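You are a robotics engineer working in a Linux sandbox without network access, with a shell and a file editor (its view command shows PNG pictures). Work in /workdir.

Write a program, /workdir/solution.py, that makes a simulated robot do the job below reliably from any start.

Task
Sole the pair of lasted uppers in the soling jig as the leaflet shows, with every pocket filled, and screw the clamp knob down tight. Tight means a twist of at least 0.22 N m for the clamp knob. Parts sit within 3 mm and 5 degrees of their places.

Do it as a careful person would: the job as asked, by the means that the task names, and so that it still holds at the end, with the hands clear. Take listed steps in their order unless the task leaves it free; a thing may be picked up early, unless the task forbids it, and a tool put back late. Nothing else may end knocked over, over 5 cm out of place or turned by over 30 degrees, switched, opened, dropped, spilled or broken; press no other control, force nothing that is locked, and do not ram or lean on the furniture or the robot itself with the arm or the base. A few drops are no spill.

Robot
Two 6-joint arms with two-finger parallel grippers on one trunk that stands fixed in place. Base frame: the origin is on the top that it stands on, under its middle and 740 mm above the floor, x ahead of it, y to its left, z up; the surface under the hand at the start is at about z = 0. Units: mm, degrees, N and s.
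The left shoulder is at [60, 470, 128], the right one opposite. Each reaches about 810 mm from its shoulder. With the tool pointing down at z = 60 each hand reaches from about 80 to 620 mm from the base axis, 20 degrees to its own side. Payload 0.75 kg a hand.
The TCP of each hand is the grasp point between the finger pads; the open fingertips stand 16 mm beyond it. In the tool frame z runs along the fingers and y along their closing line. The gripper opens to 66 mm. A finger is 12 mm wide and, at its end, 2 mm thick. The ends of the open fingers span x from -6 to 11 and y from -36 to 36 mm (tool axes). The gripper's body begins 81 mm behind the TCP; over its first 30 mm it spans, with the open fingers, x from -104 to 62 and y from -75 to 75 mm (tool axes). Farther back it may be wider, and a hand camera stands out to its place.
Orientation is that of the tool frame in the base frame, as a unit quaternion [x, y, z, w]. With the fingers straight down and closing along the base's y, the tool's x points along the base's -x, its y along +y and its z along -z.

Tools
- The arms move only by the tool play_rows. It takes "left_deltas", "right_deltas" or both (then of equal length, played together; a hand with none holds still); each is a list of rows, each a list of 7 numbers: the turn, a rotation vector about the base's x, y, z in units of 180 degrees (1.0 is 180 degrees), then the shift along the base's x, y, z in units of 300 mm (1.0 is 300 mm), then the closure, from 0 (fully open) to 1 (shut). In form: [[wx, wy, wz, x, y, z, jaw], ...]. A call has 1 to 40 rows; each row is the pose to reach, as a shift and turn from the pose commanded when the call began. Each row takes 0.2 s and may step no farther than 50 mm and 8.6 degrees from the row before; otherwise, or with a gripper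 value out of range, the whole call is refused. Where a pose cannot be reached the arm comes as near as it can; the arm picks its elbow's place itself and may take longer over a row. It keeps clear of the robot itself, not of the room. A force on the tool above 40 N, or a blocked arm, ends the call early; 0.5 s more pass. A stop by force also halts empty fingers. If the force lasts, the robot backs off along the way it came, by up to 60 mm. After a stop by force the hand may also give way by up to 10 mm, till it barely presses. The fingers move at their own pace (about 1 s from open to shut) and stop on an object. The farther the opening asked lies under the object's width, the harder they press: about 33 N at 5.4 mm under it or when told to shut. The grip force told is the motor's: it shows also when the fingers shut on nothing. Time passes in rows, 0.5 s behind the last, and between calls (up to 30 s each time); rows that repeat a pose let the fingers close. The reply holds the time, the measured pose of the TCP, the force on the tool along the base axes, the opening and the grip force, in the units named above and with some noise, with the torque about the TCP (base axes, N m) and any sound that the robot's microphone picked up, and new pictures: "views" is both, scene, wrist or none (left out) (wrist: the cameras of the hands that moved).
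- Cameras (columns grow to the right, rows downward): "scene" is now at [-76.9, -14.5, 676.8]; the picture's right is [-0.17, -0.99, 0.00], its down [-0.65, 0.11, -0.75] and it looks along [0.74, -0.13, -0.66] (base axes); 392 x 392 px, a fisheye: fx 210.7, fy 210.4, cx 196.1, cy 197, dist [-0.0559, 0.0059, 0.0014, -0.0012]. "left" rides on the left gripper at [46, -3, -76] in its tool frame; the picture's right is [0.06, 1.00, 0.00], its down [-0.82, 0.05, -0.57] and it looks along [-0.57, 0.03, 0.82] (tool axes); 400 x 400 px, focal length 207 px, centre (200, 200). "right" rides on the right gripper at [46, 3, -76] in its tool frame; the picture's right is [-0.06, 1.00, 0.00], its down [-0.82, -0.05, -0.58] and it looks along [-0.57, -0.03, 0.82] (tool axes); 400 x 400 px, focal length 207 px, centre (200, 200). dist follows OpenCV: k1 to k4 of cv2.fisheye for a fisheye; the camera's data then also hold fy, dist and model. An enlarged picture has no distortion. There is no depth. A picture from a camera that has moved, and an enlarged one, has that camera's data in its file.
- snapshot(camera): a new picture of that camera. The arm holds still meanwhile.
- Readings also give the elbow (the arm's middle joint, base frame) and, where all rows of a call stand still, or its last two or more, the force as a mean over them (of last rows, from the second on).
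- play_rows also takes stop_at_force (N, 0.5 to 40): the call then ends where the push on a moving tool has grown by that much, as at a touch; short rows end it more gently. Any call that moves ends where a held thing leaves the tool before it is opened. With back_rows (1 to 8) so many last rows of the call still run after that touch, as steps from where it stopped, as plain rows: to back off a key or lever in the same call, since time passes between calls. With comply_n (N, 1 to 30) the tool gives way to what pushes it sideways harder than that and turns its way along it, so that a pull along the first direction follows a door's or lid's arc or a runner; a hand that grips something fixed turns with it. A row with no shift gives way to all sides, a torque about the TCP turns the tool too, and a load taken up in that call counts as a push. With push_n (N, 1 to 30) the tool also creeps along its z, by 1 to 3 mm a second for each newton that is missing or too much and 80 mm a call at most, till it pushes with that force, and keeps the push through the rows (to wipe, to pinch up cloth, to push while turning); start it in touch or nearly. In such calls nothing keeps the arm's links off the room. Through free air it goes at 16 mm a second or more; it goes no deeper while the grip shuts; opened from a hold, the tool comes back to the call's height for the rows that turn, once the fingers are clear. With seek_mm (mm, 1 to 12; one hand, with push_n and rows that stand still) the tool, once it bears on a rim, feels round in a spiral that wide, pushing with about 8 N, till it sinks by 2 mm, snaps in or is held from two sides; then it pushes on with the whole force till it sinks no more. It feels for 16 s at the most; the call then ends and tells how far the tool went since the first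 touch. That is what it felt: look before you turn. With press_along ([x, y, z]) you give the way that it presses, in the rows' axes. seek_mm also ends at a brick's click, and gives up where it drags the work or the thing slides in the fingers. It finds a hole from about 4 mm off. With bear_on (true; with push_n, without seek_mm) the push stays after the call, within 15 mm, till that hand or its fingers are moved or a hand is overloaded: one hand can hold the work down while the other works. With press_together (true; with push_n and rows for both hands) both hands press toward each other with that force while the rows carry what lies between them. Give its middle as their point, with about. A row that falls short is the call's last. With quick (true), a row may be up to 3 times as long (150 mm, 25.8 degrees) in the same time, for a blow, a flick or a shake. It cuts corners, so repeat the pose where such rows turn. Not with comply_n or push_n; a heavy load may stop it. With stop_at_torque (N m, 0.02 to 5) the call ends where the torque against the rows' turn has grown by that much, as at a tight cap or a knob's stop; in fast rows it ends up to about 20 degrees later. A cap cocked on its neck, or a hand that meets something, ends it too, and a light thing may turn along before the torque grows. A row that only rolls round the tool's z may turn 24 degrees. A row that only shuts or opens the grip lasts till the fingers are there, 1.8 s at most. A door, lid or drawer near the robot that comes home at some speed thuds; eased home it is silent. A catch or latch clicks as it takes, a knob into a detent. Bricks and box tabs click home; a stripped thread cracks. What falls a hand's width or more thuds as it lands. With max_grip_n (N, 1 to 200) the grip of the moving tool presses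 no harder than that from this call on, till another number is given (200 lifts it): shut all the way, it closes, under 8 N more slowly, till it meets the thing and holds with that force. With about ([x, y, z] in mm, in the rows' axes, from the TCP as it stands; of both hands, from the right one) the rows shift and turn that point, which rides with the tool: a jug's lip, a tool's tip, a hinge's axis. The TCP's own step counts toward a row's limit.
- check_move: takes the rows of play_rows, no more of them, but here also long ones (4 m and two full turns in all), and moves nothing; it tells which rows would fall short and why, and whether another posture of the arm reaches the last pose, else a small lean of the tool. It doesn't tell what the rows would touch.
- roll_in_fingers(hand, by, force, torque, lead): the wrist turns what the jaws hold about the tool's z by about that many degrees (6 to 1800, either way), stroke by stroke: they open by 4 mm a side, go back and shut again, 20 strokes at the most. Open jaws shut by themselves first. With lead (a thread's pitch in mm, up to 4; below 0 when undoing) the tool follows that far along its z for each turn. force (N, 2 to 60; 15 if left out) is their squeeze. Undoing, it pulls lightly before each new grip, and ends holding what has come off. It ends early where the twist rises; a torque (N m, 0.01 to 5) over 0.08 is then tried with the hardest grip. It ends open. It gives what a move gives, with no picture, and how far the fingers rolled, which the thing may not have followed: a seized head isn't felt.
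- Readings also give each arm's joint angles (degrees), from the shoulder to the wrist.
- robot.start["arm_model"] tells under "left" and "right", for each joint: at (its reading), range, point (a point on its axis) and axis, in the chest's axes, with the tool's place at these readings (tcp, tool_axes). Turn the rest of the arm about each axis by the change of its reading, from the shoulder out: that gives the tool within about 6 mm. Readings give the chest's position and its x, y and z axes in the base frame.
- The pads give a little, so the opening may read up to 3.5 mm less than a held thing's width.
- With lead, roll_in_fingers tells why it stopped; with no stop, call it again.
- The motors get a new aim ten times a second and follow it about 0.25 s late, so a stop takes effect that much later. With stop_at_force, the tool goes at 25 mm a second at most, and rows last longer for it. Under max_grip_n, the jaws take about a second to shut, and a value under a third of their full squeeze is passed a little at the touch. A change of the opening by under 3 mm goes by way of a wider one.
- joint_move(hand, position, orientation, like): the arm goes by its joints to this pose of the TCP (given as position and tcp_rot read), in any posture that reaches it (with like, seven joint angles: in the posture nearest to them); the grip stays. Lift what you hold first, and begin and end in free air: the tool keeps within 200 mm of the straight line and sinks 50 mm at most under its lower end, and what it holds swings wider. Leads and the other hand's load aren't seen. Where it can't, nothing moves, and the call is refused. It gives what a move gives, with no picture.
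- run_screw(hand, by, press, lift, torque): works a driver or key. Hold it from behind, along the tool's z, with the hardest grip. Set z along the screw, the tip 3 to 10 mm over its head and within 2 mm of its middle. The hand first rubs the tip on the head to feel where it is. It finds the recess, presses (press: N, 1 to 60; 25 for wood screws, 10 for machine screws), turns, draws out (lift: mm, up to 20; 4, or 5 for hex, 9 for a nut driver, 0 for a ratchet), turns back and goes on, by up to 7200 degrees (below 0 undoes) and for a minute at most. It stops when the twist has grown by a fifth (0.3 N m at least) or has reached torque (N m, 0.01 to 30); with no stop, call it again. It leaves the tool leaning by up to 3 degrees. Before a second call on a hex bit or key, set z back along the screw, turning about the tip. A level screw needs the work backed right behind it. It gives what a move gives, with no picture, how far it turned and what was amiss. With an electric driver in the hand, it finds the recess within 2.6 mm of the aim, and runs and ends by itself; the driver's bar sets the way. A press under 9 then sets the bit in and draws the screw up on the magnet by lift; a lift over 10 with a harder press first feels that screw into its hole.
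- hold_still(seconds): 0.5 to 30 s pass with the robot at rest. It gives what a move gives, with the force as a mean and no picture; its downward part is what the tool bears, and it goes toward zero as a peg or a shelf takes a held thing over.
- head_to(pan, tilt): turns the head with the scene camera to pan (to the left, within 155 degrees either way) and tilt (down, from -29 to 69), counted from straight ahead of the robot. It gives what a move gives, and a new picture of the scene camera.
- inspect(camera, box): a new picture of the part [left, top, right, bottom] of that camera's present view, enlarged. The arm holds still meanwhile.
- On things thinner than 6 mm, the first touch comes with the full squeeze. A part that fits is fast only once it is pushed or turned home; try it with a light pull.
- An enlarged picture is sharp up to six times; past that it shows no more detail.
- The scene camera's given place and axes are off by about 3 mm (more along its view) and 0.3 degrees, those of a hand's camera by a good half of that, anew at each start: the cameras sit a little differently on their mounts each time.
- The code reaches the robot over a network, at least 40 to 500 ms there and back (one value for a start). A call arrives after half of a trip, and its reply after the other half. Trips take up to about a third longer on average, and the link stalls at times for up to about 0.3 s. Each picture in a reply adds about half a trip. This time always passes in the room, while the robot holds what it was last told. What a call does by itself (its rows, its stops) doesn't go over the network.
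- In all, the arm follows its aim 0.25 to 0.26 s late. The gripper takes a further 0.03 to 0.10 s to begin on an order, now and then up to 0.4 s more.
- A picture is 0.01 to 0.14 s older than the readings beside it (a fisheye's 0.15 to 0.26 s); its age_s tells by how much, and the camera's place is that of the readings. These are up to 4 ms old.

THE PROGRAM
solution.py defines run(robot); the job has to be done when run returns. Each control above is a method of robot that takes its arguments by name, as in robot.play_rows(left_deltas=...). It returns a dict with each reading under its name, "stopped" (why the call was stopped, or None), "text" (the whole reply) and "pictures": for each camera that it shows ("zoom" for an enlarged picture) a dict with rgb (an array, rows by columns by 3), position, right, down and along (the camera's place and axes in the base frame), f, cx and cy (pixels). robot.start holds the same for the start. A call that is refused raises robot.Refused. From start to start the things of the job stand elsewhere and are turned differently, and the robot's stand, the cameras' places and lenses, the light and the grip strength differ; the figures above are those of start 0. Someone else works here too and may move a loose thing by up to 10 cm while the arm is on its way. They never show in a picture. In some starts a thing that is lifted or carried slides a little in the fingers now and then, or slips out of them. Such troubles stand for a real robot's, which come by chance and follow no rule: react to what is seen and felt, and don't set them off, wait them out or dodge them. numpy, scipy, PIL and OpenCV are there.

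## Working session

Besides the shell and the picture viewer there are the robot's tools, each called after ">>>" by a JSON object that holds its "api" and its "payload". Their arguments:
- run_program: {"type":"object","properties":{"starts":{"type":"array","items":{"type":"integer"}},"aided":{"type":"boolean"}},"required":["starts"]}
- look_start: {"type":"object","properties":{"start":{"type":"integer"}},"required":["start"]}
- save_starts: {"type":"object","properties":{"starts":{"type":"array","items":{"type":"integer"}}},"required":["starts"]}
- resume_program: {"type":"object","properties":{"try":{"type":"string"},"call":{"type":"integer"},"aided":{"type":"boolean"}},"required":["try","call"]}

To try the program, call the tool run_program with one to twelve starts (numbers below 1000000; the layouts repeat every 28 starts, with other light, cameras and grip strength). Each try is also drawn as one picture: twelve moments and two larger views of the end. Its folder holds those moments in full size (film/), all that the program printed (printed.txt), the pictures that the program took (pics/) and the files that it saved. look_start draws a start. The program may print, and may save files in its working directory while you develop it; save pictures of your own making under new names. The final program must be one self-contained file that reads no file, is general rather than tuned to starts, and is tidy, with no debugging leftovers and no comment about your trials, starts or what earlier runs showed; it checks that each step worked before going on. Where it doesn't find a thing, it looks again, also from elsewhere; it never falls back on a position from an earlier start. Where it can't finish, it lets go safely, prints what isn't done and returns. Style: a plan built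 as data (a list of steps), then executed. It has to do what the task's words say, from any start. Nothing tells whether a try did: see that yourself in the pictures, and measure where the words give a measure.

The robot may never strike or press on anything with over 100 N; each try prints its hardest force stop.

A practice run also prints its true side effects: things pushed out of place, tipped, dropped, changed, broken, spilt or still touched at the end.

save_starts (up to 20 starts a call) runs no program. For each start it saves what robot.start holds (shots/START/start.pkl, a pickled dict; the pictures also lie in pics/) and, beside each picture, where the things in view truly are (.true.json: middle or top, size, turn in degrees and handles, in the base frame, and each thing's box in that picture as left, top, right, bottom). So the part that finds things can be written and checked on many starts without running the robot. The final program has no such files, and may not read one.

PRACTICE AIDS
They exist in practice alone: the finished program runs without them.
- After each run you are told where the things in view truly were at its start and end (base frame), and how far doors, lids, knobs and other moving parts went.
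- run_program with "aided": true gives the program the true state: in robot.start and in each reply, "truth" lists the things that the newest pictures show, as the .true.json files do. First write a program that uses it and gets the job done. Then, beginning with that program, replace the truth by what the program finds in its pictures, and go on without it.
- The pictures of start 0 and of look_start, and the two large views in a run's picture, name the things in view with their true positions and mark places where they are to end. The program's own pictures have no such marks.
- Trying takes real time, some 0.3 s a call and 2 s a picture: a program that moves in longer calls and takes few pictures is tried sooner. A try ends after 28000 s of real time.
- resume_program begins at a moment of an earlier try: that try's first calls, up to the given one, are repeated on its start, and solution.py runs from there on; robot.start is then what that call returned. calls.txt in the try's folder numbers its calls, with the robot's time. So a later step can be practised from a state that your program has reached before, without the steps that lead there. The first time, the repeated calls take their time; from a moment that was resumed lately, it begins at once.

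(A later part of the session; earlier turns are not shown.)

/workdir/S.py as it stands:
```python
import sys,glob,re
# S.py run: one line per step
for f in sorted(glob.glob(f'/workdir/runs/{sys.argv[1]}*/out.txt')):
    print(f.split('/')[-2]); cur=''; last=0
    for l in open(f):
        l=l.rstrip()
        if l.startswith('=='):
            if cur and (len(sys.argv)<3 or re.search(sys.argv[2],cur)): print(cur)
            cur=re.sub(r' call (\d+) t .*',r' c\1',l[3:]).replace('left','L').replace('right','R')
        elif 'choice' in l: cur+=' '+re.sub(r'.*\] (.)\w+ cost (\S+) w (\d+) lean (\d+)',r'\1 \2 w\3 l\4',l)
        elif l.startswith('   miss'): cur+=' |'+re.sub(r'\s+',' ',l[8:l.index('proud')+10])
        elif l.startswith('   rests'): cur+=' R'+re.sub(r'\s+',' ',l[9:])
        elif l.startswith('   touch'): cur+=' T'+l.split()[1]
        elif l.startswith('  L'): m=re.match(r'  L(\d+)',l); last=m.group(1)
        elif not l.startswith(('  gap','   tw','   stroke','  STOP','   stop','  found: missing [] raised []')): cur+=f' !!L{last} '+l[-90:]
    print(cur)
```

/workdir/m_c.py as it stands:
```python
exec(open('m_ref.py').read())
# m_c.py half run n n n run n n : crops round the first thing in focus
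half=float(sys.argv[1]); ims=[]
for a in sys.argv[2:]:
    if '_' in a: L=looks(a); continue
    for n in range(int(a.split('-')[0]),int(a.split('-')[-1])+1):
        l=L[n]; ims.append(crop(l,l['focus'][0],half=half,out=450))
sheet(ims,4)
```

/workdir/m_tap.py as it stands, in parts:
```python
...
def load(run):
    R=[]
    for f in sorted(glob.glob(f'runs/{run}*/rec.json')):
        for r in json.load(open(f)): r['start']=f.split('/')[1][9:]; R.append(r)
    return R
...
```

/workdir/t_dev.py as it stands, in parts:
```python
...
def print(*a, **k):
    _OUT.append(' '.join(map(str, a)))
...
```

```bash
cd /workdir && for s in 14 15 0 9 18 19; do python S.py 032_start$s/ '!!' 2>/dev/null; python S.py "032_start$s" '!!L' | grep -v "^clearing\|^checking" | cut -c1-900; done 2>&1 | head -60
```

```text
032_start14
L outsole c30 l 3.2 w56 l6 !!L14 left outsole: the left outsole is not where it should be
L outsole c44 !!L19   examined left outsole 0 [201.5 227.9   0. ] 166 tilt 0.0 [1.   1.   0.1  0.05 0.05 1.  ] l 3.3 w56 l0 |[ 0.4 -0.2 -0.3 -0.1 -0.2 -0. ] proud 0.0  R[ 0.4 -0.2 -0.2 -0.3 -0.1 -0. ] 0.1
L midsole c83 l 3.1 w56 l0 |[-0.9 -0.6 1.4 -0.3 -1.3 0.4] proud 3.2  |[-0.3 -0.3 1.6 -0.3 -1.5 0.2] proud 3.7  |[-0.4 -0.6 1.5 -0.3 -1.5 0.3] proud 3.6  |[-0.4 -0.5 1.3 -0.4 -1.4 0.4] proud 3.3  |[ 2.5 -0.5 4.4 -1.1 -2.1 -0.1] proud 7.5  |[ 2.3 0.1 3.8 -0.7 -2. -0.2] proud 6.8  |[-1.2 -0.3 4.3 -0.9 -0.3 -0. ] proud 5.0  |[ 1.1 -0.2 4.9 -1.1 -1.6 -0. ] proud 7.4  !!L50 left midsole: the left midsole does not go into its place
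R heel light c245 r 3.7 w18 l6 |[-0.7 0.7 8.8 -0.1 -0.1 0.1] proud 1.4  |[-0.8 0.7 8.9 -0.1 0. -0.1] proud 1.1  |[ 0.4 1.1 8. 0.1 -0. 0.2] proud -0.0 |[-0.2 1. 7.9 0.1 -0. -0.1] proud -0.1 |[-1.5 -3.2 10.7 -0.8 0.4 0.2] proud 2.6  |[-0.2 1.1 8. 0. -0. -0. ] proud -0.1 |[-0.4 1. 7.8 0.2 -0. -0.2] proud -0.4 |[-0.1 0.8 9.4 -0. 0. 0.3] proud 1.0  !!L140 right heel light: the heel light does not go into its place
tightening c562 !!L283   wrench right 0.0 !!L287    bar -0.1 [-41.4   0.7 124.8] !!L291    bar -0.1 [-41.5   0.7 124.9] !!L295    bar -0.2 [-41.4   0.7 124.9] !!L299    bar -0.1 [-41.5   0.8 124.9] !!L301    bar -0.2 [-41.6   0.5 125. ] !!L303    bar -0.2 [-41.5   0.7 125. ] !!L307    bar -0.2 [-41.5   0.7 125. ] !!L311    bar -0.2 [-41.5   0.6 125. ] !!L315    bar -0.2 [-41.5   0.6 125.1]
032_start15
L outer pad c214 l 4.6 w18 l6 |[ 0.8 -0.3 4.1 -0.2 0.4 0.2] proud 2.0  !!L94 left outer pad: the cushion pad has swung in the fingers
tightening c497 !!L239   wrench right 0.0 !!L243    bar 0.1 [-42.    0.1 124.9] !!L247    bar -0.1 [-41.9   0.1 125. ] !!L251    bar 0.0 [-42.5   0.8 125. ] !!L255    bar -0.2 [-42.2  -0.3 125. ] !!L259    bar -0.0 [-42.7   1.  125. ] !!L263    bar 0.1 [-43.2   0.6 125. ] !!L267    bar -0.4 [-43.    0.7 125. ] !!L271    bar 0.0 [-43.    0.4 125. ] !!L271 w 1 (right hand): the held thing left the tool; the commanded pose is now the measured one
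tightening c623 !!L271   wrench right 0.0 !!L275    bar 0.4 [-42.5   0.2 125.1]
032_start0
L midsole c70 l 2.7 w56 l6 !!L26 left midsole: the left midsole is not where it should be
L midsole c84 !!L29   examined left midsole 2 [454.2 518.7   0. ] 32 tilt 0.0 [1.   1.   0.1  0.05 0.05 1.  ] l 2.7 w56 l0 |[ 0.9 -0.5 2. -0.6 -1.3 0.3] proud 3.9  |[ 0.1 -0.2 1.6 -0.7 -1.1 0.1] proud 3.3  |[-0. -0.4 1.6 -0.4 -1.1 0.1] proud 3.2  |[ 0.5 -0.3 1.9 -0.6 -1.2 -0.1] proud 3.7  |[-0. -0.3 0. -0.5 0.1 0.1] proud 0.3  R[-0.1 0.1 0.5 -0.6 -0.1 0.2] 0.9
R arch shank c159 r 3.0 w34 l6 |[ 0.8 0.3 5.7 -0. 0.1 0.3] proud -0.1 !!L61 right arch shank: the arch shank has swung in the fingers
R heel pad c312 r 4.5 w18 l6 |[-1.4 -0.3 8.9 0.1 0.3 -0. ] proud 2.5  !!L128 right heel pad: the cushion pad is not where it should be
tightening c558 !!L246   wrench left 0.0 !!L250    bar -0.6 [-40.9  -1.1 124.9] !!L254    bar -0.5 [-41.   -1.2 125. ] !!L258    bar -0.5 [-41.   -1.2 125.1] !!L262    bar -0.5 [-41.   -1.3 125.2] !!L266    bar -0.5 [-41.   -1.3 125.2] !!L270    bar -0.5 [-41.1  -1.3 125.3] !!L274    bar -0.5 [-41.   -1.2 125.3] !!L278    bar -0.5 [-41.   -1.3 125.4] !!L282    bar -0.5 [-40.9  -1.4 125.4]
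032_start9
L arch shank c109 l 3.8 w34 l6 |[ 1.2 -0.7 8.4 -0.1 0.1 0.3] proud 1.7  |[ 0.8 -0.1 7.9 0.3 -0.2 0.2] proud 0.8  |[ 0.7 -0.3 8.5 -0.6 -0.2 0.2] proud 1.0  |[ 0.7 -0.3 8.7 -0.1 -0.2 0. ] proud 1.1  |[-0.3 -0.3 8.8 -0.1 -0. 0.1] proud 1.2  |[ 0. -4.9 10.4 -0.7 -0.5 0.4] proud 2.7  |[ 0.9 0.2 8.1 -0.3 -0.2 0.1] proud 1.0  |[ 0.8 -0.3 8.9 -0.4 -0.2 -0.1] proud 1.5  !!L73 left arch shank: the arch shank does not go into its place
tightening c530 !!L290   wrench right 0.0 !!L294    bar 0.2 [-41.3  -0.2 124.9] !!L294 tightening: the fingers did not close well on the knob
tightening c545 !!L294   wrench right 0.0 !!L298    bar 0.2 [-41.3  -0.2 124.9] !!L302    bar 0.1 [-41.4   0.1 125. ] !!L306    bar 0.1 [-41.4   0.1 125. ] !!L310    bar 0.1 [-41.4  -0.  125. ] !!L314    bar 0.1 [-41.4  -0.  125. ] !!L318    bar 0.1 [-41.4   0.1 125. ] !!L322    bar 0.1 [-41.5   0.  125.1] !!L326    bar 0.1 [-41.4  -0.  125.1]
032_start18
L outer pad c213 l 4.7 w18 l0 |[ 2.4 0.1 2.2 0.1 -0.2 0.2] proud -1.5 !!L92 left outer pad: the cushion pad has swung in the fingers
L outer pad c242 l 4.7 w18 l0 !!L101 left outer pad: the cushion pad is not where it should be
L outer pad c269 l 4.7 w18 l6 |[-0.1 0.2 4.5 -0.5 0.2 0.3] proud -2.4 !!L110 left outer pad: the cushion pad has swung in the fingers
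tightening c516 !!L217   wrench right 0.0 !!L221    bar 0.0 [-41.3  -0.2 125.2] !!L225    bar -0.1 [-41.4   0.6 125.2] !!L229    bar -0.2 [-41.3  -0.1 125.3] !!L233    bar -0.2 [-41.3  -0.6 125.3] !!L237    bar -0.1 [-41.4  -0.7 125.3] !!L241    bar -0.2 [-41.1  -0.8 125.3] !!L245    bar -0.2 [-41.2  -0.1 125.3] !!L249    bar -0.0 [-41.5  -0.7 125.3]
032_start19
R midsole c90 r 7.4 w58 l12 !!L32 right midsole: the fingers did not close on the right midsole
R midsole c108 !!L35 xamined right midsole 3 [ 674.4 -449.2    0. ] 73 tilt 0.0 [1.   1.   0.1  0.05 0.05 1.  ] r 8.7 w54 l14 RELAY !!L37 w 1 (right hand): the held thing left the tool; the commanded pose is now the measured one !!L37   found: missing ['right midsole 3'] raised [] !!L37   found: missing ['right midsole 3'] raised [] !!L38   found: missing ['right midsole 3'] raised [] !!L39   found: missing ['right midsole 3'] raised [] !!L40   found: missing ['right midsole 3'] raised []
R midsole c145 !!L44 xamined right midsole 3 [ 697.4 -457.8    0. ] 66 tilt 0.0 [1.   1.   0.1  0.05 0.05 1.  ] r 11.0 w51 l19 RELAY r 2.8 w56 l6 |[-0.4 0.4 -0.7 0.3 0.6 0.1] proud 0.1  R[ 0.3 0. 0.4 -0.2 0.3 -0. ] 0.8
L inner pad c316 l 4.1 w18 l6 |[ 0. -0.9 6. -0. 0.3 -0.5] proud 2.3  |[-0.1 -1.8 7.7 -0.4 0.3 -0.1] proud 3.5  |[ 0.8 0.3 4.7 -0.2 0.1 0.3] proud 0.4  !!L137 left inner pad: the cushion pad has swung in the fingers
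clamp knob c534 l 3.6 w36 l12 |[ 1.2 0.4 8.8 0.1 -1.5 -0.1] proud 9.3  |[ 0.7 -0.5 10.2 0.1 -1.9 -0.2] proud 10.8 |[-0.6 -0.3 11.9 0.2 -1.9 0. ] proud 12.5 |[-1.2 0.6 10.4 -0.1 -1.6 0. ] proud 10.9 |[-0.4 0.2 10.6 0. -1.4 0.1] proud 11.0 |[ 0.7 0.2 10.7 -0. -1.6 -0. ] proud 11.2 |[-1.5 -1.5 9.1 0.1 -1.4 -0.2] proud 9.5  |[ 0.2 -1. 10. -0.2 -1.6 -0.2] proud 10.5 !!L302 clamp knob: the clamp knob does not go into its place
clamp knob c590 l 3.5 w36 l12 |[ 1.2 2.7 11.7 -0.2 -1.9 0.1] proud 12.3 |[-0.2 -0.7 16. 0.2 -2.1 -0.1] proud 16.6 |[-0.3 -0.1 10.4 0.2 -1.6 -0.1] proud 10.9 |[ 1. 0.4 4.5 0. -1.1 -0.1] proud 4.8  |[ 0.7 0.2 5.7 0.3 -1.6 0. ] proud 6.2  |[-1.3 0.1 9.1 0.3 -1.6 0. ] proud 9.6  |[-1.5 -0.1 8.6 -0.1 -1.5 -0. ] proud 9.0  |[ 0.8 0.2 9.3 0.3 -1.3 -0.1] proud 9.7  !!L359 clamp knob: the clamp knob does not go into its place
tightening c665 !!L377   wrench right 0.0 !!L381    bar -0.1 [-41.4   0.  124.5] !!L385    bar -0.1 [-41.5  -0.1 124.6] !!L389    bar 1.6 [-42.   -0.1 124.6] !!L393    bar -0.2 [-41.7   0.1 124.6] !!L397    bar -0.2 [-41.6   0.1 124.6] !!L401    bar -0.2 [-41.6   0.2 124.6] !!L405    bar -0.2 [-41.6   0.1 124.6] !!L409    bar -0.2 [-41.6   0.  124.6]
```

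```bash
cd /workdir && sed -n '/== clamp knob/,/== tightening/p' runs/032_start19/out.txt | cut -c1-170 | head -40; sed -n '/== clamp knob/,/== tightening/p' runs/032_start19/out.txt | cut -c1-170 | tail -28; python m_c.py 45 032_start19 264 266 268 270 274 278 284 290 370 372 374 376
```

```text
== clamp knob call 534 t 1294
  choice clamp knob 19 [232. 158.] left cost 3.6 w 36 lean 12 
  L246 amp knob 19:0.59/53 sur 0.9 arm [ 0. -0. -0.] own [-2.1 -1.5 -0.  -0.   0.  -0.7]
  L247 amp knob 19:0.59/53 sur 0.9 arm [ 0. -0. -0.] own [-2.1 -1.5 -0.  -0.   0.  -0.7]
  L248 amp knob 19:0.59/53 sur 0.9 arm [ 0. -0. -0.] own [-2.1 -1.5 -0.  -0.   0.  -0.7]
  L249 amp knob 19:0.58/71 sur 0.6 arm [ 0.  -0.   0.2] own [-0.1 -0.4  0.   0.  -0.   0.4]
  L250 amp knob 19:0.58/71 sur 0.6 arm [ 0.  -0.   0.2] own [-0.1 -0.4  0.   0.  -0.   0.5]
  L251 amp knob 19:0.58/71 sur 0.6 arm [ 0.  -0.   0.2] own [-0.1 -0.4  0.   0.  -0.   0.5]
  gap 0.0 -> 35.4 23.4N z 23.1 F [ 2.13 -1.14  8.51]
  L252 amp knob 19:0.55/75 jig:0.69/183 sur 3.6 arm [-0.6 -0.8 -0.2] own [ 1.2  0.1  2.4 -0.1 -0.4  0.1]
  L253 amp knob 19:0.56/75 jig:0.69/183 sur 3.6 arm [-0.6 -0.8 -0.2] own [ 1.4  0.1  2.3 -0.1 -0.4  0.1]
  L254 amp knob 19:0.56/75 jig:0.69/183 sur 3.6 arm [-0.6 -0.8 -0.2] own [ 1.4  0.1  2.3 -0.1 -0.4  0.1]
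  L255 amp knob 19:0.61/75 jig:0.69/171 sur 2.8 arm [-0.4 -0.3 -0.4] own [-0.1 -0.   0.1 -0.  -0.2  0. ]
  L256 amp knob 19:0.61/75 jig:0.69/171 sur 2.8 arm [-0.4 -0.3 -0.4] own [-0.1 -0.   0.1 -0.  -0.2  0. ]
  L257 amp knob 19:0.61/75 jig:0.69/171 sur 2.8 arm [-0.4 -0.3 -0.4] own [-0.1 -0.   0.1 -0.  -0.2  0. ]
  L258 amp knob 19:0.57/75 jig:0.68/170 sur 1.9 arm [ 0.1 -0.2  0.1] own [-0.4 -0.1  0.1 -0.  -0.2  0. ]
  L259 amp knob 19:0.57/75 jig:0.68/170 sur 1.9 arm [ 0.1 -0.2  0.2] own [-0.4 -0.1  0.1 -0.  -0.2  0. ]
  L260 amp knob 19:0.57/75 jig:0.68/170 sur 1.9 arm [ 0.1 -0.2  0.2] own [-0.4 -0.1  0.1 -0.  -0.2  0. ]
   miss [ 1.2  0.4  8.8  0.1 -1.5 -0.1] proud 9.3 stop 0.1 [-5.1  7.3 -7.1] like 
  L261 amp knob 19:0.56/75 jig:0.66/172 sur 2.9 arm [ 0.2 -0.1  0.2] own [-0.   0.   0.1 -0.  -0.3  0. ]
  L262 amp knob 19:0.56/75 jig:0.66/172 sur 2.9 arm [ 0.2 -0.1  0.2] own [-0.   0.   0.1 -0.  -0.3  0. ]
  L263 amp knob 19:0.56/75 jig:0.66/172 sur 2.9 arm [ 0.2 -0.1  0.2] own [-0.   0.   0.1 -0.  -0.3  0. ]
  L264 amp knob 19:0.58/75 jig:0.69/168 sur 3.9 arm [-0.7 -0.  -0.5] own [-0.   0.   0.1 -0.  -0.2  0. ]
  L265 amp knob 19:0.58/75 jig:0.69/168 sur 3.9 arm [-0.7 -0.  -0.5] own [-0.   0.   0.1 -0.  -0.2  0. ]
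  L266 amp knob 19:0.58/75 jig:0.69/168 sur 3.9 arm [-0.7 -0.  -0.5] own [-0.   0.   0.1 -0.  -0.2  0. ]
   miss [ 0.7 -0.5 10.2  0.1 -1.9 -0.2] proud 10.8 stop -0.1 [-6.5  9.4 -6.2] like 
  L267 amp knob 19:0.62/75 jig:0.70/177 sur 1.3 arm [ 0.2 -0.1  0.2] own [ 0.2 -0.  -0.1  0.  -0.3  0.1]
  L268 amp knob 19:0.62/75 jig:0.70/177 sur 1.3 arm [ 0.2 -0.1  0.2] own [ 0.2 -0.  -0.1  0.  -0.3  0.1]
  L269 amp knob 19:0.62/75 jig:0.70/177 sur 1.3 arm [ 0.2 -0.1  0.2] own [ 0.2 -0.  -0.1  0.  -0.3  0.1]
  L270 amp knob 19:0.59/75 jig:0.71/175 sur 2.0 arm [-0.2 -0.2 -0.2] own [-0.2 -0.   0.2  0.  -0.2 -0. ]
  L271 amp knob 19:0.59/75 jig:0.71/175 sur 2.0 arm [-0.2 -0.2 -0.2] own [-0.2 -0.   0.2  0.  -0.2 -0. ]
  L272 amp knob 19:0.59/75 jig:0.71/175 sur 2.0 arm [-0.2 -0.2 -0.2] own [-0.2 -0.   0.2  0.  -0.2 -0. ]
   miss [-0.6 -0.3 11.9  0.2 -1.9  0. ] proud 12.5 stop -0.1 [-8.5 12.  -7. ] like 
  L273 amp knob 19:0.60/75 jig:0.70/184 sur 2.1 arm [-0.3 -0.2  0. ] own [-0.   0.   0.1  0.  -0.2 -0. ]
  L274 amp knob 19:0.60/75 jig:0.70/184 sur 2.1 arm [-0.3 -0.2  0. ] own [-0.   0.   0.1  0.  -0.2 -0. ]
  L275 amp knob 19:0.60/75 jig:0.70/184 sur 2.1 arm [-0.3 -0.2  0. ] own [-0.   0.   0.1  0.  -0.2 -0. ]
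  L276 amp knob 19:0.61/75 jig:0.73/178 sur 1.1 arm [ 0.1  0.1 -0.2] own [-0.   0.1  0.  -0.  -0.2  0. ]
  L277 amp knob 19:0.61/75 jig:0.73/178 sur 1.1 arm [ 0.1  0.1 -0.2] own [-0.   0.1  0.  -0.  -0.2  0. ]
  L278 amp knob 19:0.61/75 jig:0.73/178 sur 1.1 arm [ 0.1  0.1 -0.2] own [-0.   0.1  0.  -0.  -0.2  0. ]
   miss [-1.2  0.6 10.4 -0.1 -1.6  0. ] proud 10.9 stop -0.4 [-8.8 12.4 -6.7] like 
clamp knob: the clamp knob does not go into its place
  gap 45.0 -> 44.9 0.0N z 18.8 F [-1.49  0.84  8.88]
  found: missing [] raised []
== clamp knob call 647 t 1809
  choice clamp knob 19 [273. 214.] left cost 3.5 w 36 lean 12 
  L360 amp knob 19:0.67/53 sur 1.1 arm [ 0.1 -0.   0.1] own [-2.6 -1.6  0.  -0.  -0.   3.9]
  L361 amp knob 19:0.67/53 sur 1.1 arm [ 0.1 -0.   0.1] own [-2.6 -1.6  0.  -0.  -0.   3.9]
  L362 amp knob 19:0.67/53 sur 1.1 arm [ 0.1 -0.   0.1] own [-2.6 -1.6  0.  -0.  -0.   3.9]
  L363 amp knob 19:0.59/71 sur 0.9 arm [ 0.  -0.   0.1] own [-0.2 -0.8  0.  -0.   0.   1. ]
  L364 amp knob 19:0.59/71 sur 0.9 arm [ 0.  -0.   0.1] own [-0.2 -0.8  0.  -0.   0.   1.4]
  L365 amp knob 19:0.59/71 sur 0.9 arm [ 0.  -0.   0.1] own [-0.2 -0.8  0.  -0.   0.   1.4]
  gap 0.0 -> 35.6 23.3N z 22.5 F [-0.48  0.74  4.38]
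  L366 amp knob 19:0.54/76 jig:0.71/185 sur 2.7 arm [-0.4 -0.6 -0.1] own [ 1.2  0.1  2.  -0.1 -0.4 -0. ]
  L367 amp knob 19:0.54/76 jig:0.71/185 sur 2.6 arm [-0.4 -0.6 -0.1] own [ 1.4  0.1  1.6 -0.1 -0.4 -0. ]
  L368 amp knob 19:0.54/76 jig:0.71/185 sur 2.6 arm [-0.4 -0.6 -0.1] own [ 1.4  0.1  1.6 -0.1 -0.4 -0. ]
  L369 amp knob 19:0.59/76 jig:0.68/169 sur 4.8 arm [ 1.2  0.2 -0. ] own [-0.4 -0.1  0.5  0.  -0.3 -0.1]
  L370 amp knob 19:0.59/76 jig:0.68/169 sur 4.8 arm [ 1.2  0.2 -0. ] own [-0.4 -0.1  0.5  0.  -0.3 -0.1]
  L371 amp knob 19:0.59/76 jig:0.68/169 sur 4.8 arm [ 1.2  0.2 -0. ] own [-0.4 -0.1  0.5  0.  -0.3 -0.1]
  L372 amp knob 19:0.55/76 jig:0.71/169 sur 4.5 arm [-0.9 -0.5  0.1] own [ 0.1 -0.  -0.1 -0.2 -0.1  0. ]
  L373 amp knob 19:0.55/76 jig:0.71/169 sur 4.5 arm [-0.9 -0.5  0.1] own [ 0.1 -0.  -0.1 -0.2 -0.1  0. ]
  L374 amp knob 19:0.55/76 jig:0.71/169 sur 4.5 arm [-0.9 -0.5  0.1] own [ 0.1 -0.  -0.1 -0.2 -0.1  0. ]
   miss [ 2.3  0.5 -0.9 -0.  -1.  -0.3] proud -0.6 stop 0.9 [-0.7  0.5 -7.7] like 
  gap 41.0 -> 40.6 0.1N z 177.0 F [ 0.84 -1.65 -1.44]
  L375 amp knob 19:0.59/43 sur 3.3 arm [ 1.   0.1 -0.1] own [-0.1 -0.  -0.4  0.1  0.3 -0. ]
  L376 amp knob 19:0.59/43 sur 3.3 arm [ 1.   0.1 -0.1] own [-0.1 -0.  -0.3  0.1  0.3 -0. ]
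  L377 amp knob 19:0.59/43 sur 3.3 arm [ 1.   0.1 -0.1] own [-0.1 -0.  -0.3  0.1  0.3 -0. ]
   rests [-0.1 -0.  -0.3  0.1  0.3 -0. ] -0.3
== tightening call 665 t 1871
```

View /tmp/m.png

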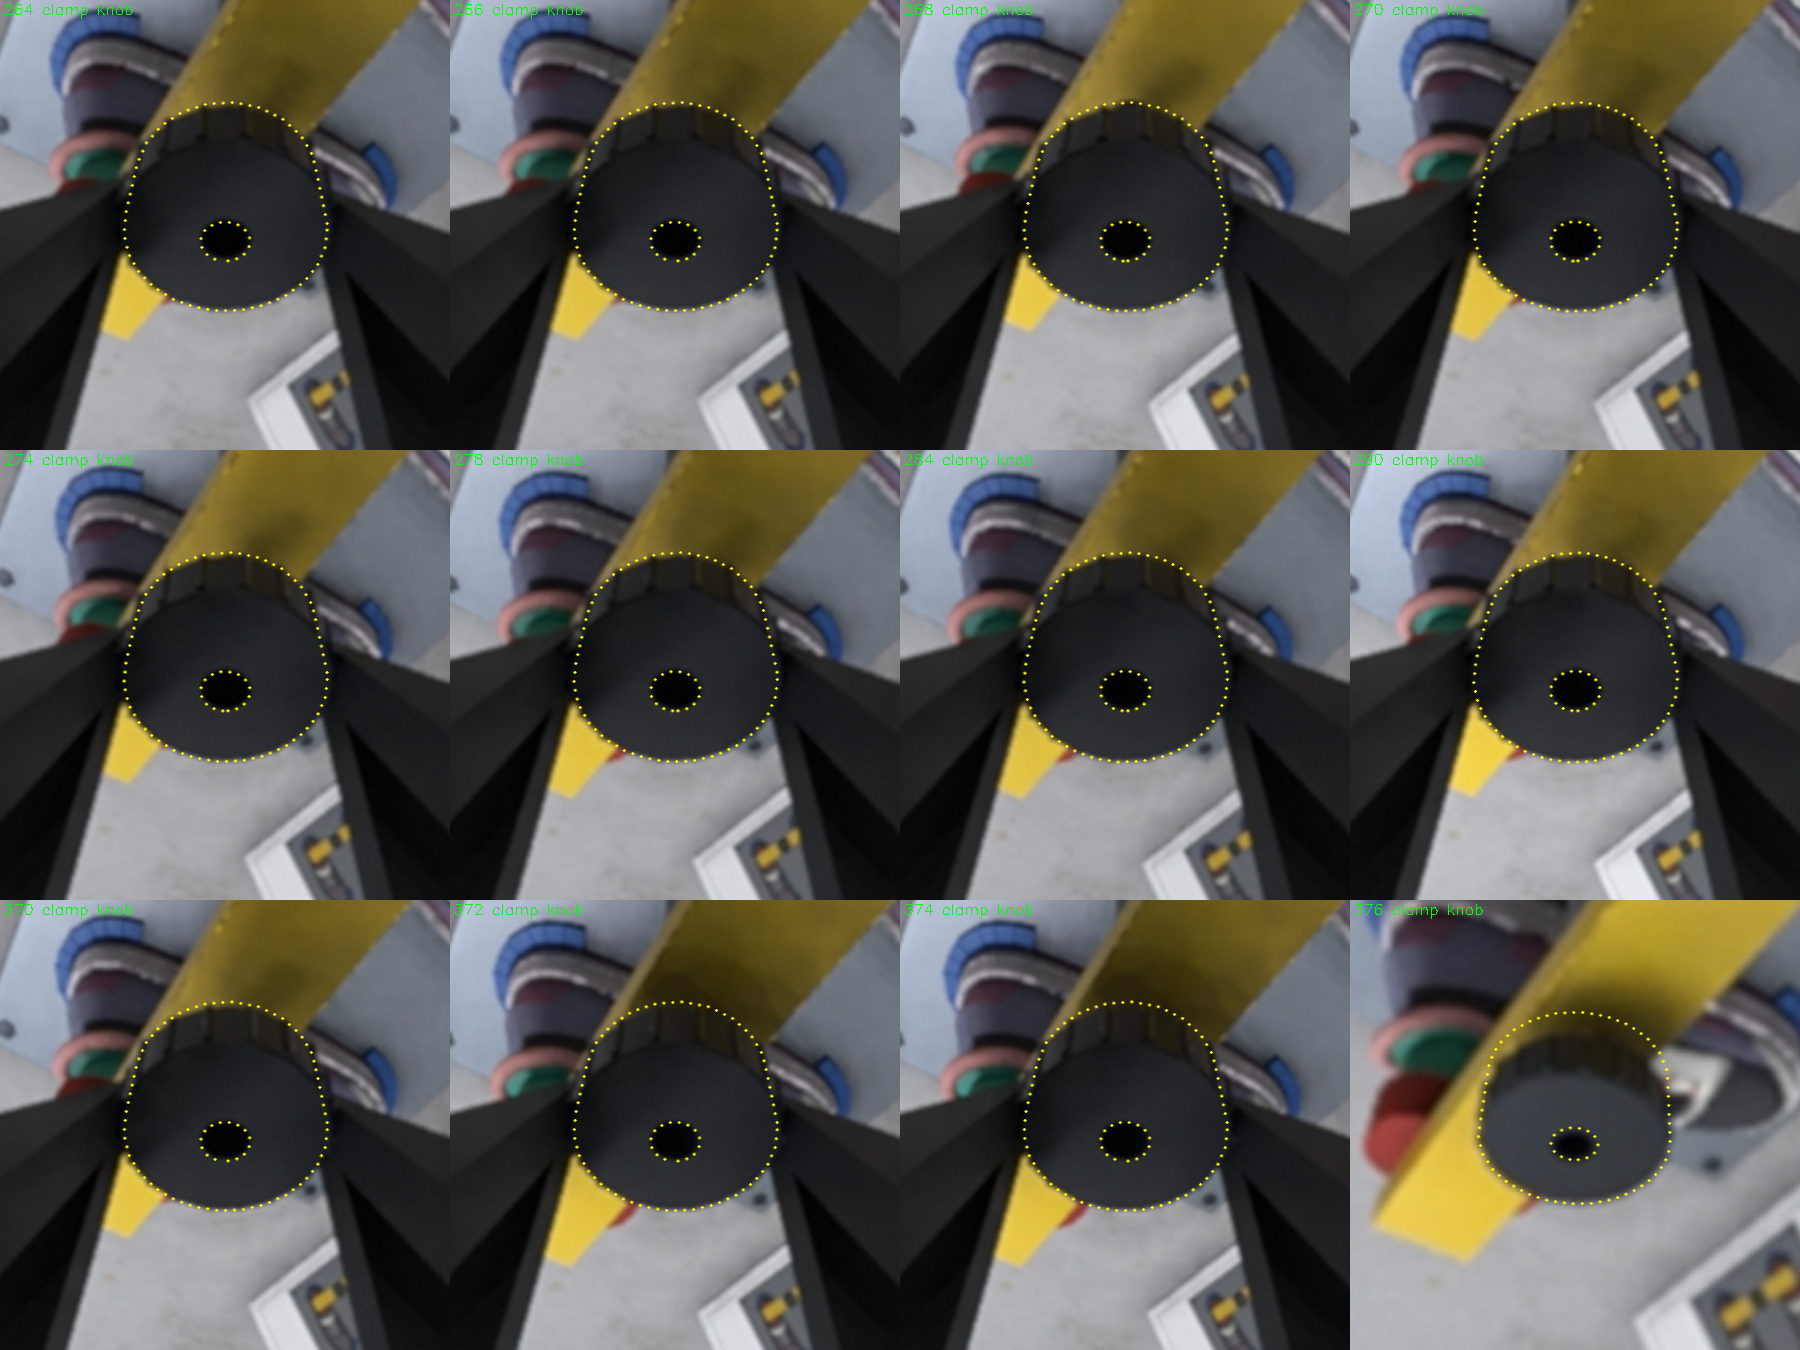

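```bash
cd /workdir && python - <<'EOF'
import pickle,numpy as np
np.set_printoptions(precision=1,suppress=True)
L=pickle.load(open('/workdir/runs/032_start19/log.pkl','rb'))
for l in L:
    if l.get('step')=='clamp knob' and l['n']>0 and l['n']%3==0 and (250<l['n']<303 or l['n']>365): print(l['n'], l['joints'].round(1), l['tool'][:3,3], l['tool'][:3,2].round(2), l['things']['clamp knob 19'][1][:3,3])
EOF
for r in 028 032; do grep -h -A40 "== clamp knob" runs/${r}_start*/out.txt | grep "choice clamp\|miss" | cut -c1-140; done | head -80
```

```text
252 [56.9 44.1 25.5  2.8 97.2  0.6] [369.5 -16.2 208.5] [ 0.1 -0.2 -1. ] [369.7 -16.8 182.9]
255 [57.  41.8 34.7  2.7 90.8  0.6] [370.3 -17.4 184.6] [ 0.1 -0.2 -1. ] [370.5 -17.8 159. ]
258 [57.2 39.4 40.1  2.2 86.9  0.7] [369.  -16.2 179.5] [ 0.1 -0.2 -1. ] [369.7 -17.3 153.9]
261 [57.2 41.7 33.7  2.3 91.6  0.8] [368.9 -17.3 190.1] [ 0.1 -0.2 -1. ] [369.4 -18.2 164.3]
264 [57.3 39.3 40.   2.2 87.2  0.7] [367.9 -16.2 181.1] [ 0.1 -0.2 -1. ] [368.7 -17.3 155.3]
267 [57.3 42.8 32.1  2.3 92.9  0.7] [368.3 -17.7 187.2] [ 0.1 -0.2 -1. ] [368.6 -18.2 161.5]
270 [57.3 39.8 38.7  2.  88.5  1. ] [367.5 -15.1 182.8] [ 0.1 -0.2 -1. ] [368.2 -16.1 157. ]
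273 [57.3 43.  31.7  2.2 93.6  1.2] [367.8 -16.7 187.8] [ 0.1 -0.2 -1. ] [368.2 -17.3 161.8]
276 [57.1 40.5 37.6  2.4 89.5  0.9] [368.1 -14.2 181.5] [ 0.1 -0.2 -1. ] [368.6 -15.1 155.5]
279 [57.1 43.7 30.5  2.2 94.7  1.1] [369.2 -15.1 186.2] [ 0.1 -0.1 -1. ] [369.5 -15.5 160.2]
282 [57.2 41.7 35.2  2.3 91.2  1.1] [368.3 -15.3 181.6] [ 0.1 -0.2 -1. ] [368.7 -16.  155.7]
285 [57.1 45.9 26.3  2.2 97.4  1.1] [370.1 -15.7 186.2] [ 0.1 -0.1 -1. ] [370.2 -15.9 160.3]
288 [57.2 42.2 34.3  2.3 91.7  0.9] [368.9 -16.2 181.6] [ 0.1 -0.2 -1. ] [369.3 -17.  155.7]
291 [57.1 45.9 26.4  2.2 97.2  1. ] [370.1 -16.7 186.5] [ 0.1 -0.1 -1. ] [370.3 -17.  160.6]
294 [57.4 41.9 35.1  2.3 91.7  0.9] [366.1 -15.2 180.2] [ 0.1 -0.2 -1. ] [366.7 -15.9 154.2]
297 [57.3 47.1 24.   2.2 99.1  1.5] [367.7 -17.  186.5] [ 0.1 -0.1 -1. ] [367.9 -17.1 160.5]
300 [57.1 42.9 33.1  2.7 92.8  0.7] [367.6 -16.3 181.1] [ 0.1 -0.2 -1. ] [368.  -17.1 155.1]
366 [57.  45.5 23.2  3.  98.5  0.5] [368.7 -17.8 207.4] [ 0.1 -0.2 -1. ] [368.3 -17.2 182.7]
369 [57.1 43.3 32.1  2.7 92.1  0.5] [369.7 -19.  182.1] [ 0.1 -0.2 -1. ] [369.3 -18.5 157.3]
372 [57.1 40.7 39.7  2.4 86.5  0.2] [370.5 -18.6 168.9] [ 0.1 -0.2 -1. ] [370.3 -18.3 144.1]
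375 [56.4 23.3 60.9  2.7 81.4 -0.8] [342.7  36.  212.8] [ 0.1 -0.2 -1. ] [368.7 -16.4 144.7]
  choice clamp knob 19 [144.  84.] right cost 2.9 w 36 lean 6 
   miss [ 2.4 -0.2 -2.9 -0.  -0.9  0.4] proud -2.6 stop 0.0 [3.  5.4 6.4]
  choice clamp knob 19 [ 385. -209.] right cost 2.7 w 36 lean 6 
   miss [ 1.9 -0.1 -0.5 -0.  -1.3  0.3] proud -0.1 stop 0.0 [ -2.5  -2.7 -10.7]
  choice clamp knob 19 [243. -19.] right cost 2.9 w 36 lean 6 
   miss [ 1.3  0.2 -0.3 -0.1 -1.2  0. ] proud 0.0 stop 0.0 [-0.6 -1.4 -6.5]
  choice clamp knob 19 [107. 181.] left cost 2.6 w 36 lean 6 
   miss [ 1.5  0.1  0.5 -0.1 -1.   0.1] proud 0.8 stop 0.0 [ 1.5 -2.2 -7.4]
  choice clamp knob 19 [188.  -1.] right cost 2.9 w 36 lean 6 
   miss [ 0.4 -0.5  0.2  0.3  0.3 -0. ] proud 0.4 stop 0.0 [-1.8 -4.2 -7. ]
  choice clamp knob 19 [214. 199.] left cost 3.6 w 36 lean 12 
   miss [ 0.3  0.1  3.5  0.1  0.6 -0. ] proud 3.7 stop 0.0 [-4.3  7.  -7.1]
   miss [ 0.1  0.3  3.  -0.3  0.5  0.2] proud 3.2 stop 0.0 [-5.5  9.  -6.7]
  choice clamp knob 19 [128. 339.] left cost 3.0 w 36 lean 6 
   miss [ 0.4  0.1  0.1 -0.3  0.4  0.2] proud 0.2 stop 0.0 [ 0.9 -2.1 -4. ]
  choice clamp knob 19 [306. 155.] left cost 3.5 w 36 lean 12 
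   miss [ 0.7  0.1  3.  -0.1  0.5 -0.3] proud 3.2 stop 0.0 [-4.6  4.3 -7.9]
  choice clamp knob 19 [ 149. -308.] right cost 3.2 w 36 lean 6 
   miss [ 0.3 -0.5  1.9  0.6  0.3 -0.2] proud 2.1 stop 0.0 [-4.1 -7.5 -6.4]
  choice clamp knob 19 [ 224. -144.] right cost 3.2 w 36 lean 12 
   miss [ 0.5 -0.3  0.   0.2 -0.3  0.1] proud 0.1 stop 1.5 [ 0.4 -0.9 -5.7] like 
  choice clamp knob 19 [251.  21.] right cost 3.0 w 36 lean 6 
   miss [-1.2 -0.5  6.1 -0.2 -1.4  0. ] proud 6.5 stop -1.3 [-6.9 -9.  -7.1] like 
   miss [-0.4  0.4  6.7 -0.2 -1.1  0.1] proud 7.0 stop -1.8 [-5.6 -9.2 -6.9] like 
   miss [ 0.9  0.1  4.6 -0.1 -1.1 -0.3] proud 4.9 stop -1.9 [-6.9 -7.8 -6.3] like 
   miss [ 2.4 -0.2  0.1 -0.1 -0.9 -0.2] proud 0.4 stop -2.0 [-4.4 -5.4 -8.4] like 
  choice clamp knob 19 [ 211. -122.] right cost 2.8 w 36 lean 6 
   miss [ 0.5 -0.2  2.9  0.1  0.6  0. ] proud 3.1 stop 0.8 [-1.1 -2.7 -8.2] like 
  choice clamp knob 19 [243. -19.] right cost 2.9 w 36 lean 6 
   miss [-1.  -0.2  8.  -0.2 -1.7 -0.1] proud 8.5 stop -0.9 [-5.3 -9.8 -5.2] like 
   miss [-0.5  0.7  8.1 -0.1 -1.3  0.1] proud 8.5 stop -1.3 [ -7.2 -10.6  -7. ] like 
   miss [ 2.  -0.2  2.2 -0.1 -1.1  0.1] proud 2.6 stop -1.4 [-3.6 -4.1 -7.8] like 
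  choice clamp knob 19 [ 249. -190.] right cost 2.9 w 36 lean 6 
   miss [-0.2  0.5  7.4 -0.1 -1.4  0.1] proud 7.8 stop -1.3 [-6.8 -9.8 -6.8] like 
   miss [ 2.4 -0.2 -0.5 -0.2 -1.  -0.2] proud -0.2 stop -1.6 [-0.8 -2.9 -6.6] like 
  choice clamp knob 19 [140. 223.] left cost 2.7 w 36 lean 6 
   miss [ 1.9 -0.  -2.7 -0.  -1.   0.1] proud -2.4 stop 0.3 [-4.5  5.1 -4.3] like 
  choice clamp knob 19 [122.  69.] right cost 3.1 w 36 lean 6 
   miss [ 0.7 -0.3  1.7 -0.   0.3 -0.1] proud 1.8 stop 0.3 [-3.2 -3.9 -7.7] like 
  choice clamp knob 19 [232. 158.] left cost 3.6 w 36 lean 12 
   miss [ 1.2  0.4  8.8  0.1 -1.5 -0.1] proud 9.3 stop 0.1 [-5.1  7.3 -7.1] like 
   miss [ 0.7 -0.5 10.2  0.1 -1.9 -0.2] proud 10.8 stop -0.1 [-6.5  9.4 -6.2] like 
   miss [-0.6 -0.3 11.9  0.2 -1.9  0. ] proud 12.5 stop -0.1 [-8.5 12.  -7. ] like 
   miss [-1.2  0.6 10.4 -0.1 -1.6  0. ] proud 10.9 stop -0.4 [-8.8 12.4 -6.7] like 
  choice clamp knob 19 [216. 186.] left cost 3.5 w 36 lean 12 
   miss [ 1.2  2.7 11.7 -0.2 -1.9  0.1] proud 12.3 stop -1.3 [-6.7  9.9 -6.2] like 
   miss [-0.2 -0.7 16.   0.2 -2.1 -0.1] proud 16.6 stop -2.0 [-9.3 15.  -7.4] like 
   miss [-0.3 -0.1 10.4  0.2 -1.6 -0.1] proud 10.9 stop -1.4 [-6.8 11.8 -6.6] like 
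   miss [ 1.   0.4  4.5  0.  -1.1 -0.1] proud 4.8 stop 0.3 [-4.8  8.7 -6.2] like 
  choice clamp knob 19 [273. 214.] left cost 3.5 w 36 lean 12 
   miss [ 2.3  0.5 -0.9 -0.  -1.  -0.3] proud -0.6 stop 0.9 [-0.7  0.5 -7.7] like 
  choice clamp knob 19 [  91. -280.] right cost 3.1 w 36 lean 6 
   miss [ 0.5 -0.5  1.6  0.4  0.2  0.1] proud 1.7 stop -0.1 [-1.9 -2.8 -7.3] like 
  choice clamp knob 19 [165. -81.] left cost 2.9 w 36 lean 6 
   miss [-0.4  2.8  5.7 -0.  -1.9  0.2] proud 6.3 stop -2.0 [-6.6  8.6  2.7] like 
   miss [ 1.6  0.1 -1.9 -0.1 -0.8  0.1] proud -1.7 stop -1.2 [-7.5 10.4 -3.4] like 
  choice clamp knob 19 [ 255. -136.] right cost 2.8 w 36 lean 6 
   miss [ 1.1 -0.1  0.3 -0.2 -1.1 -0. ] proud 0.6 stop 0.6 [-1.1 -0.4 -8.9] like 
  found: missing [] raised []
```

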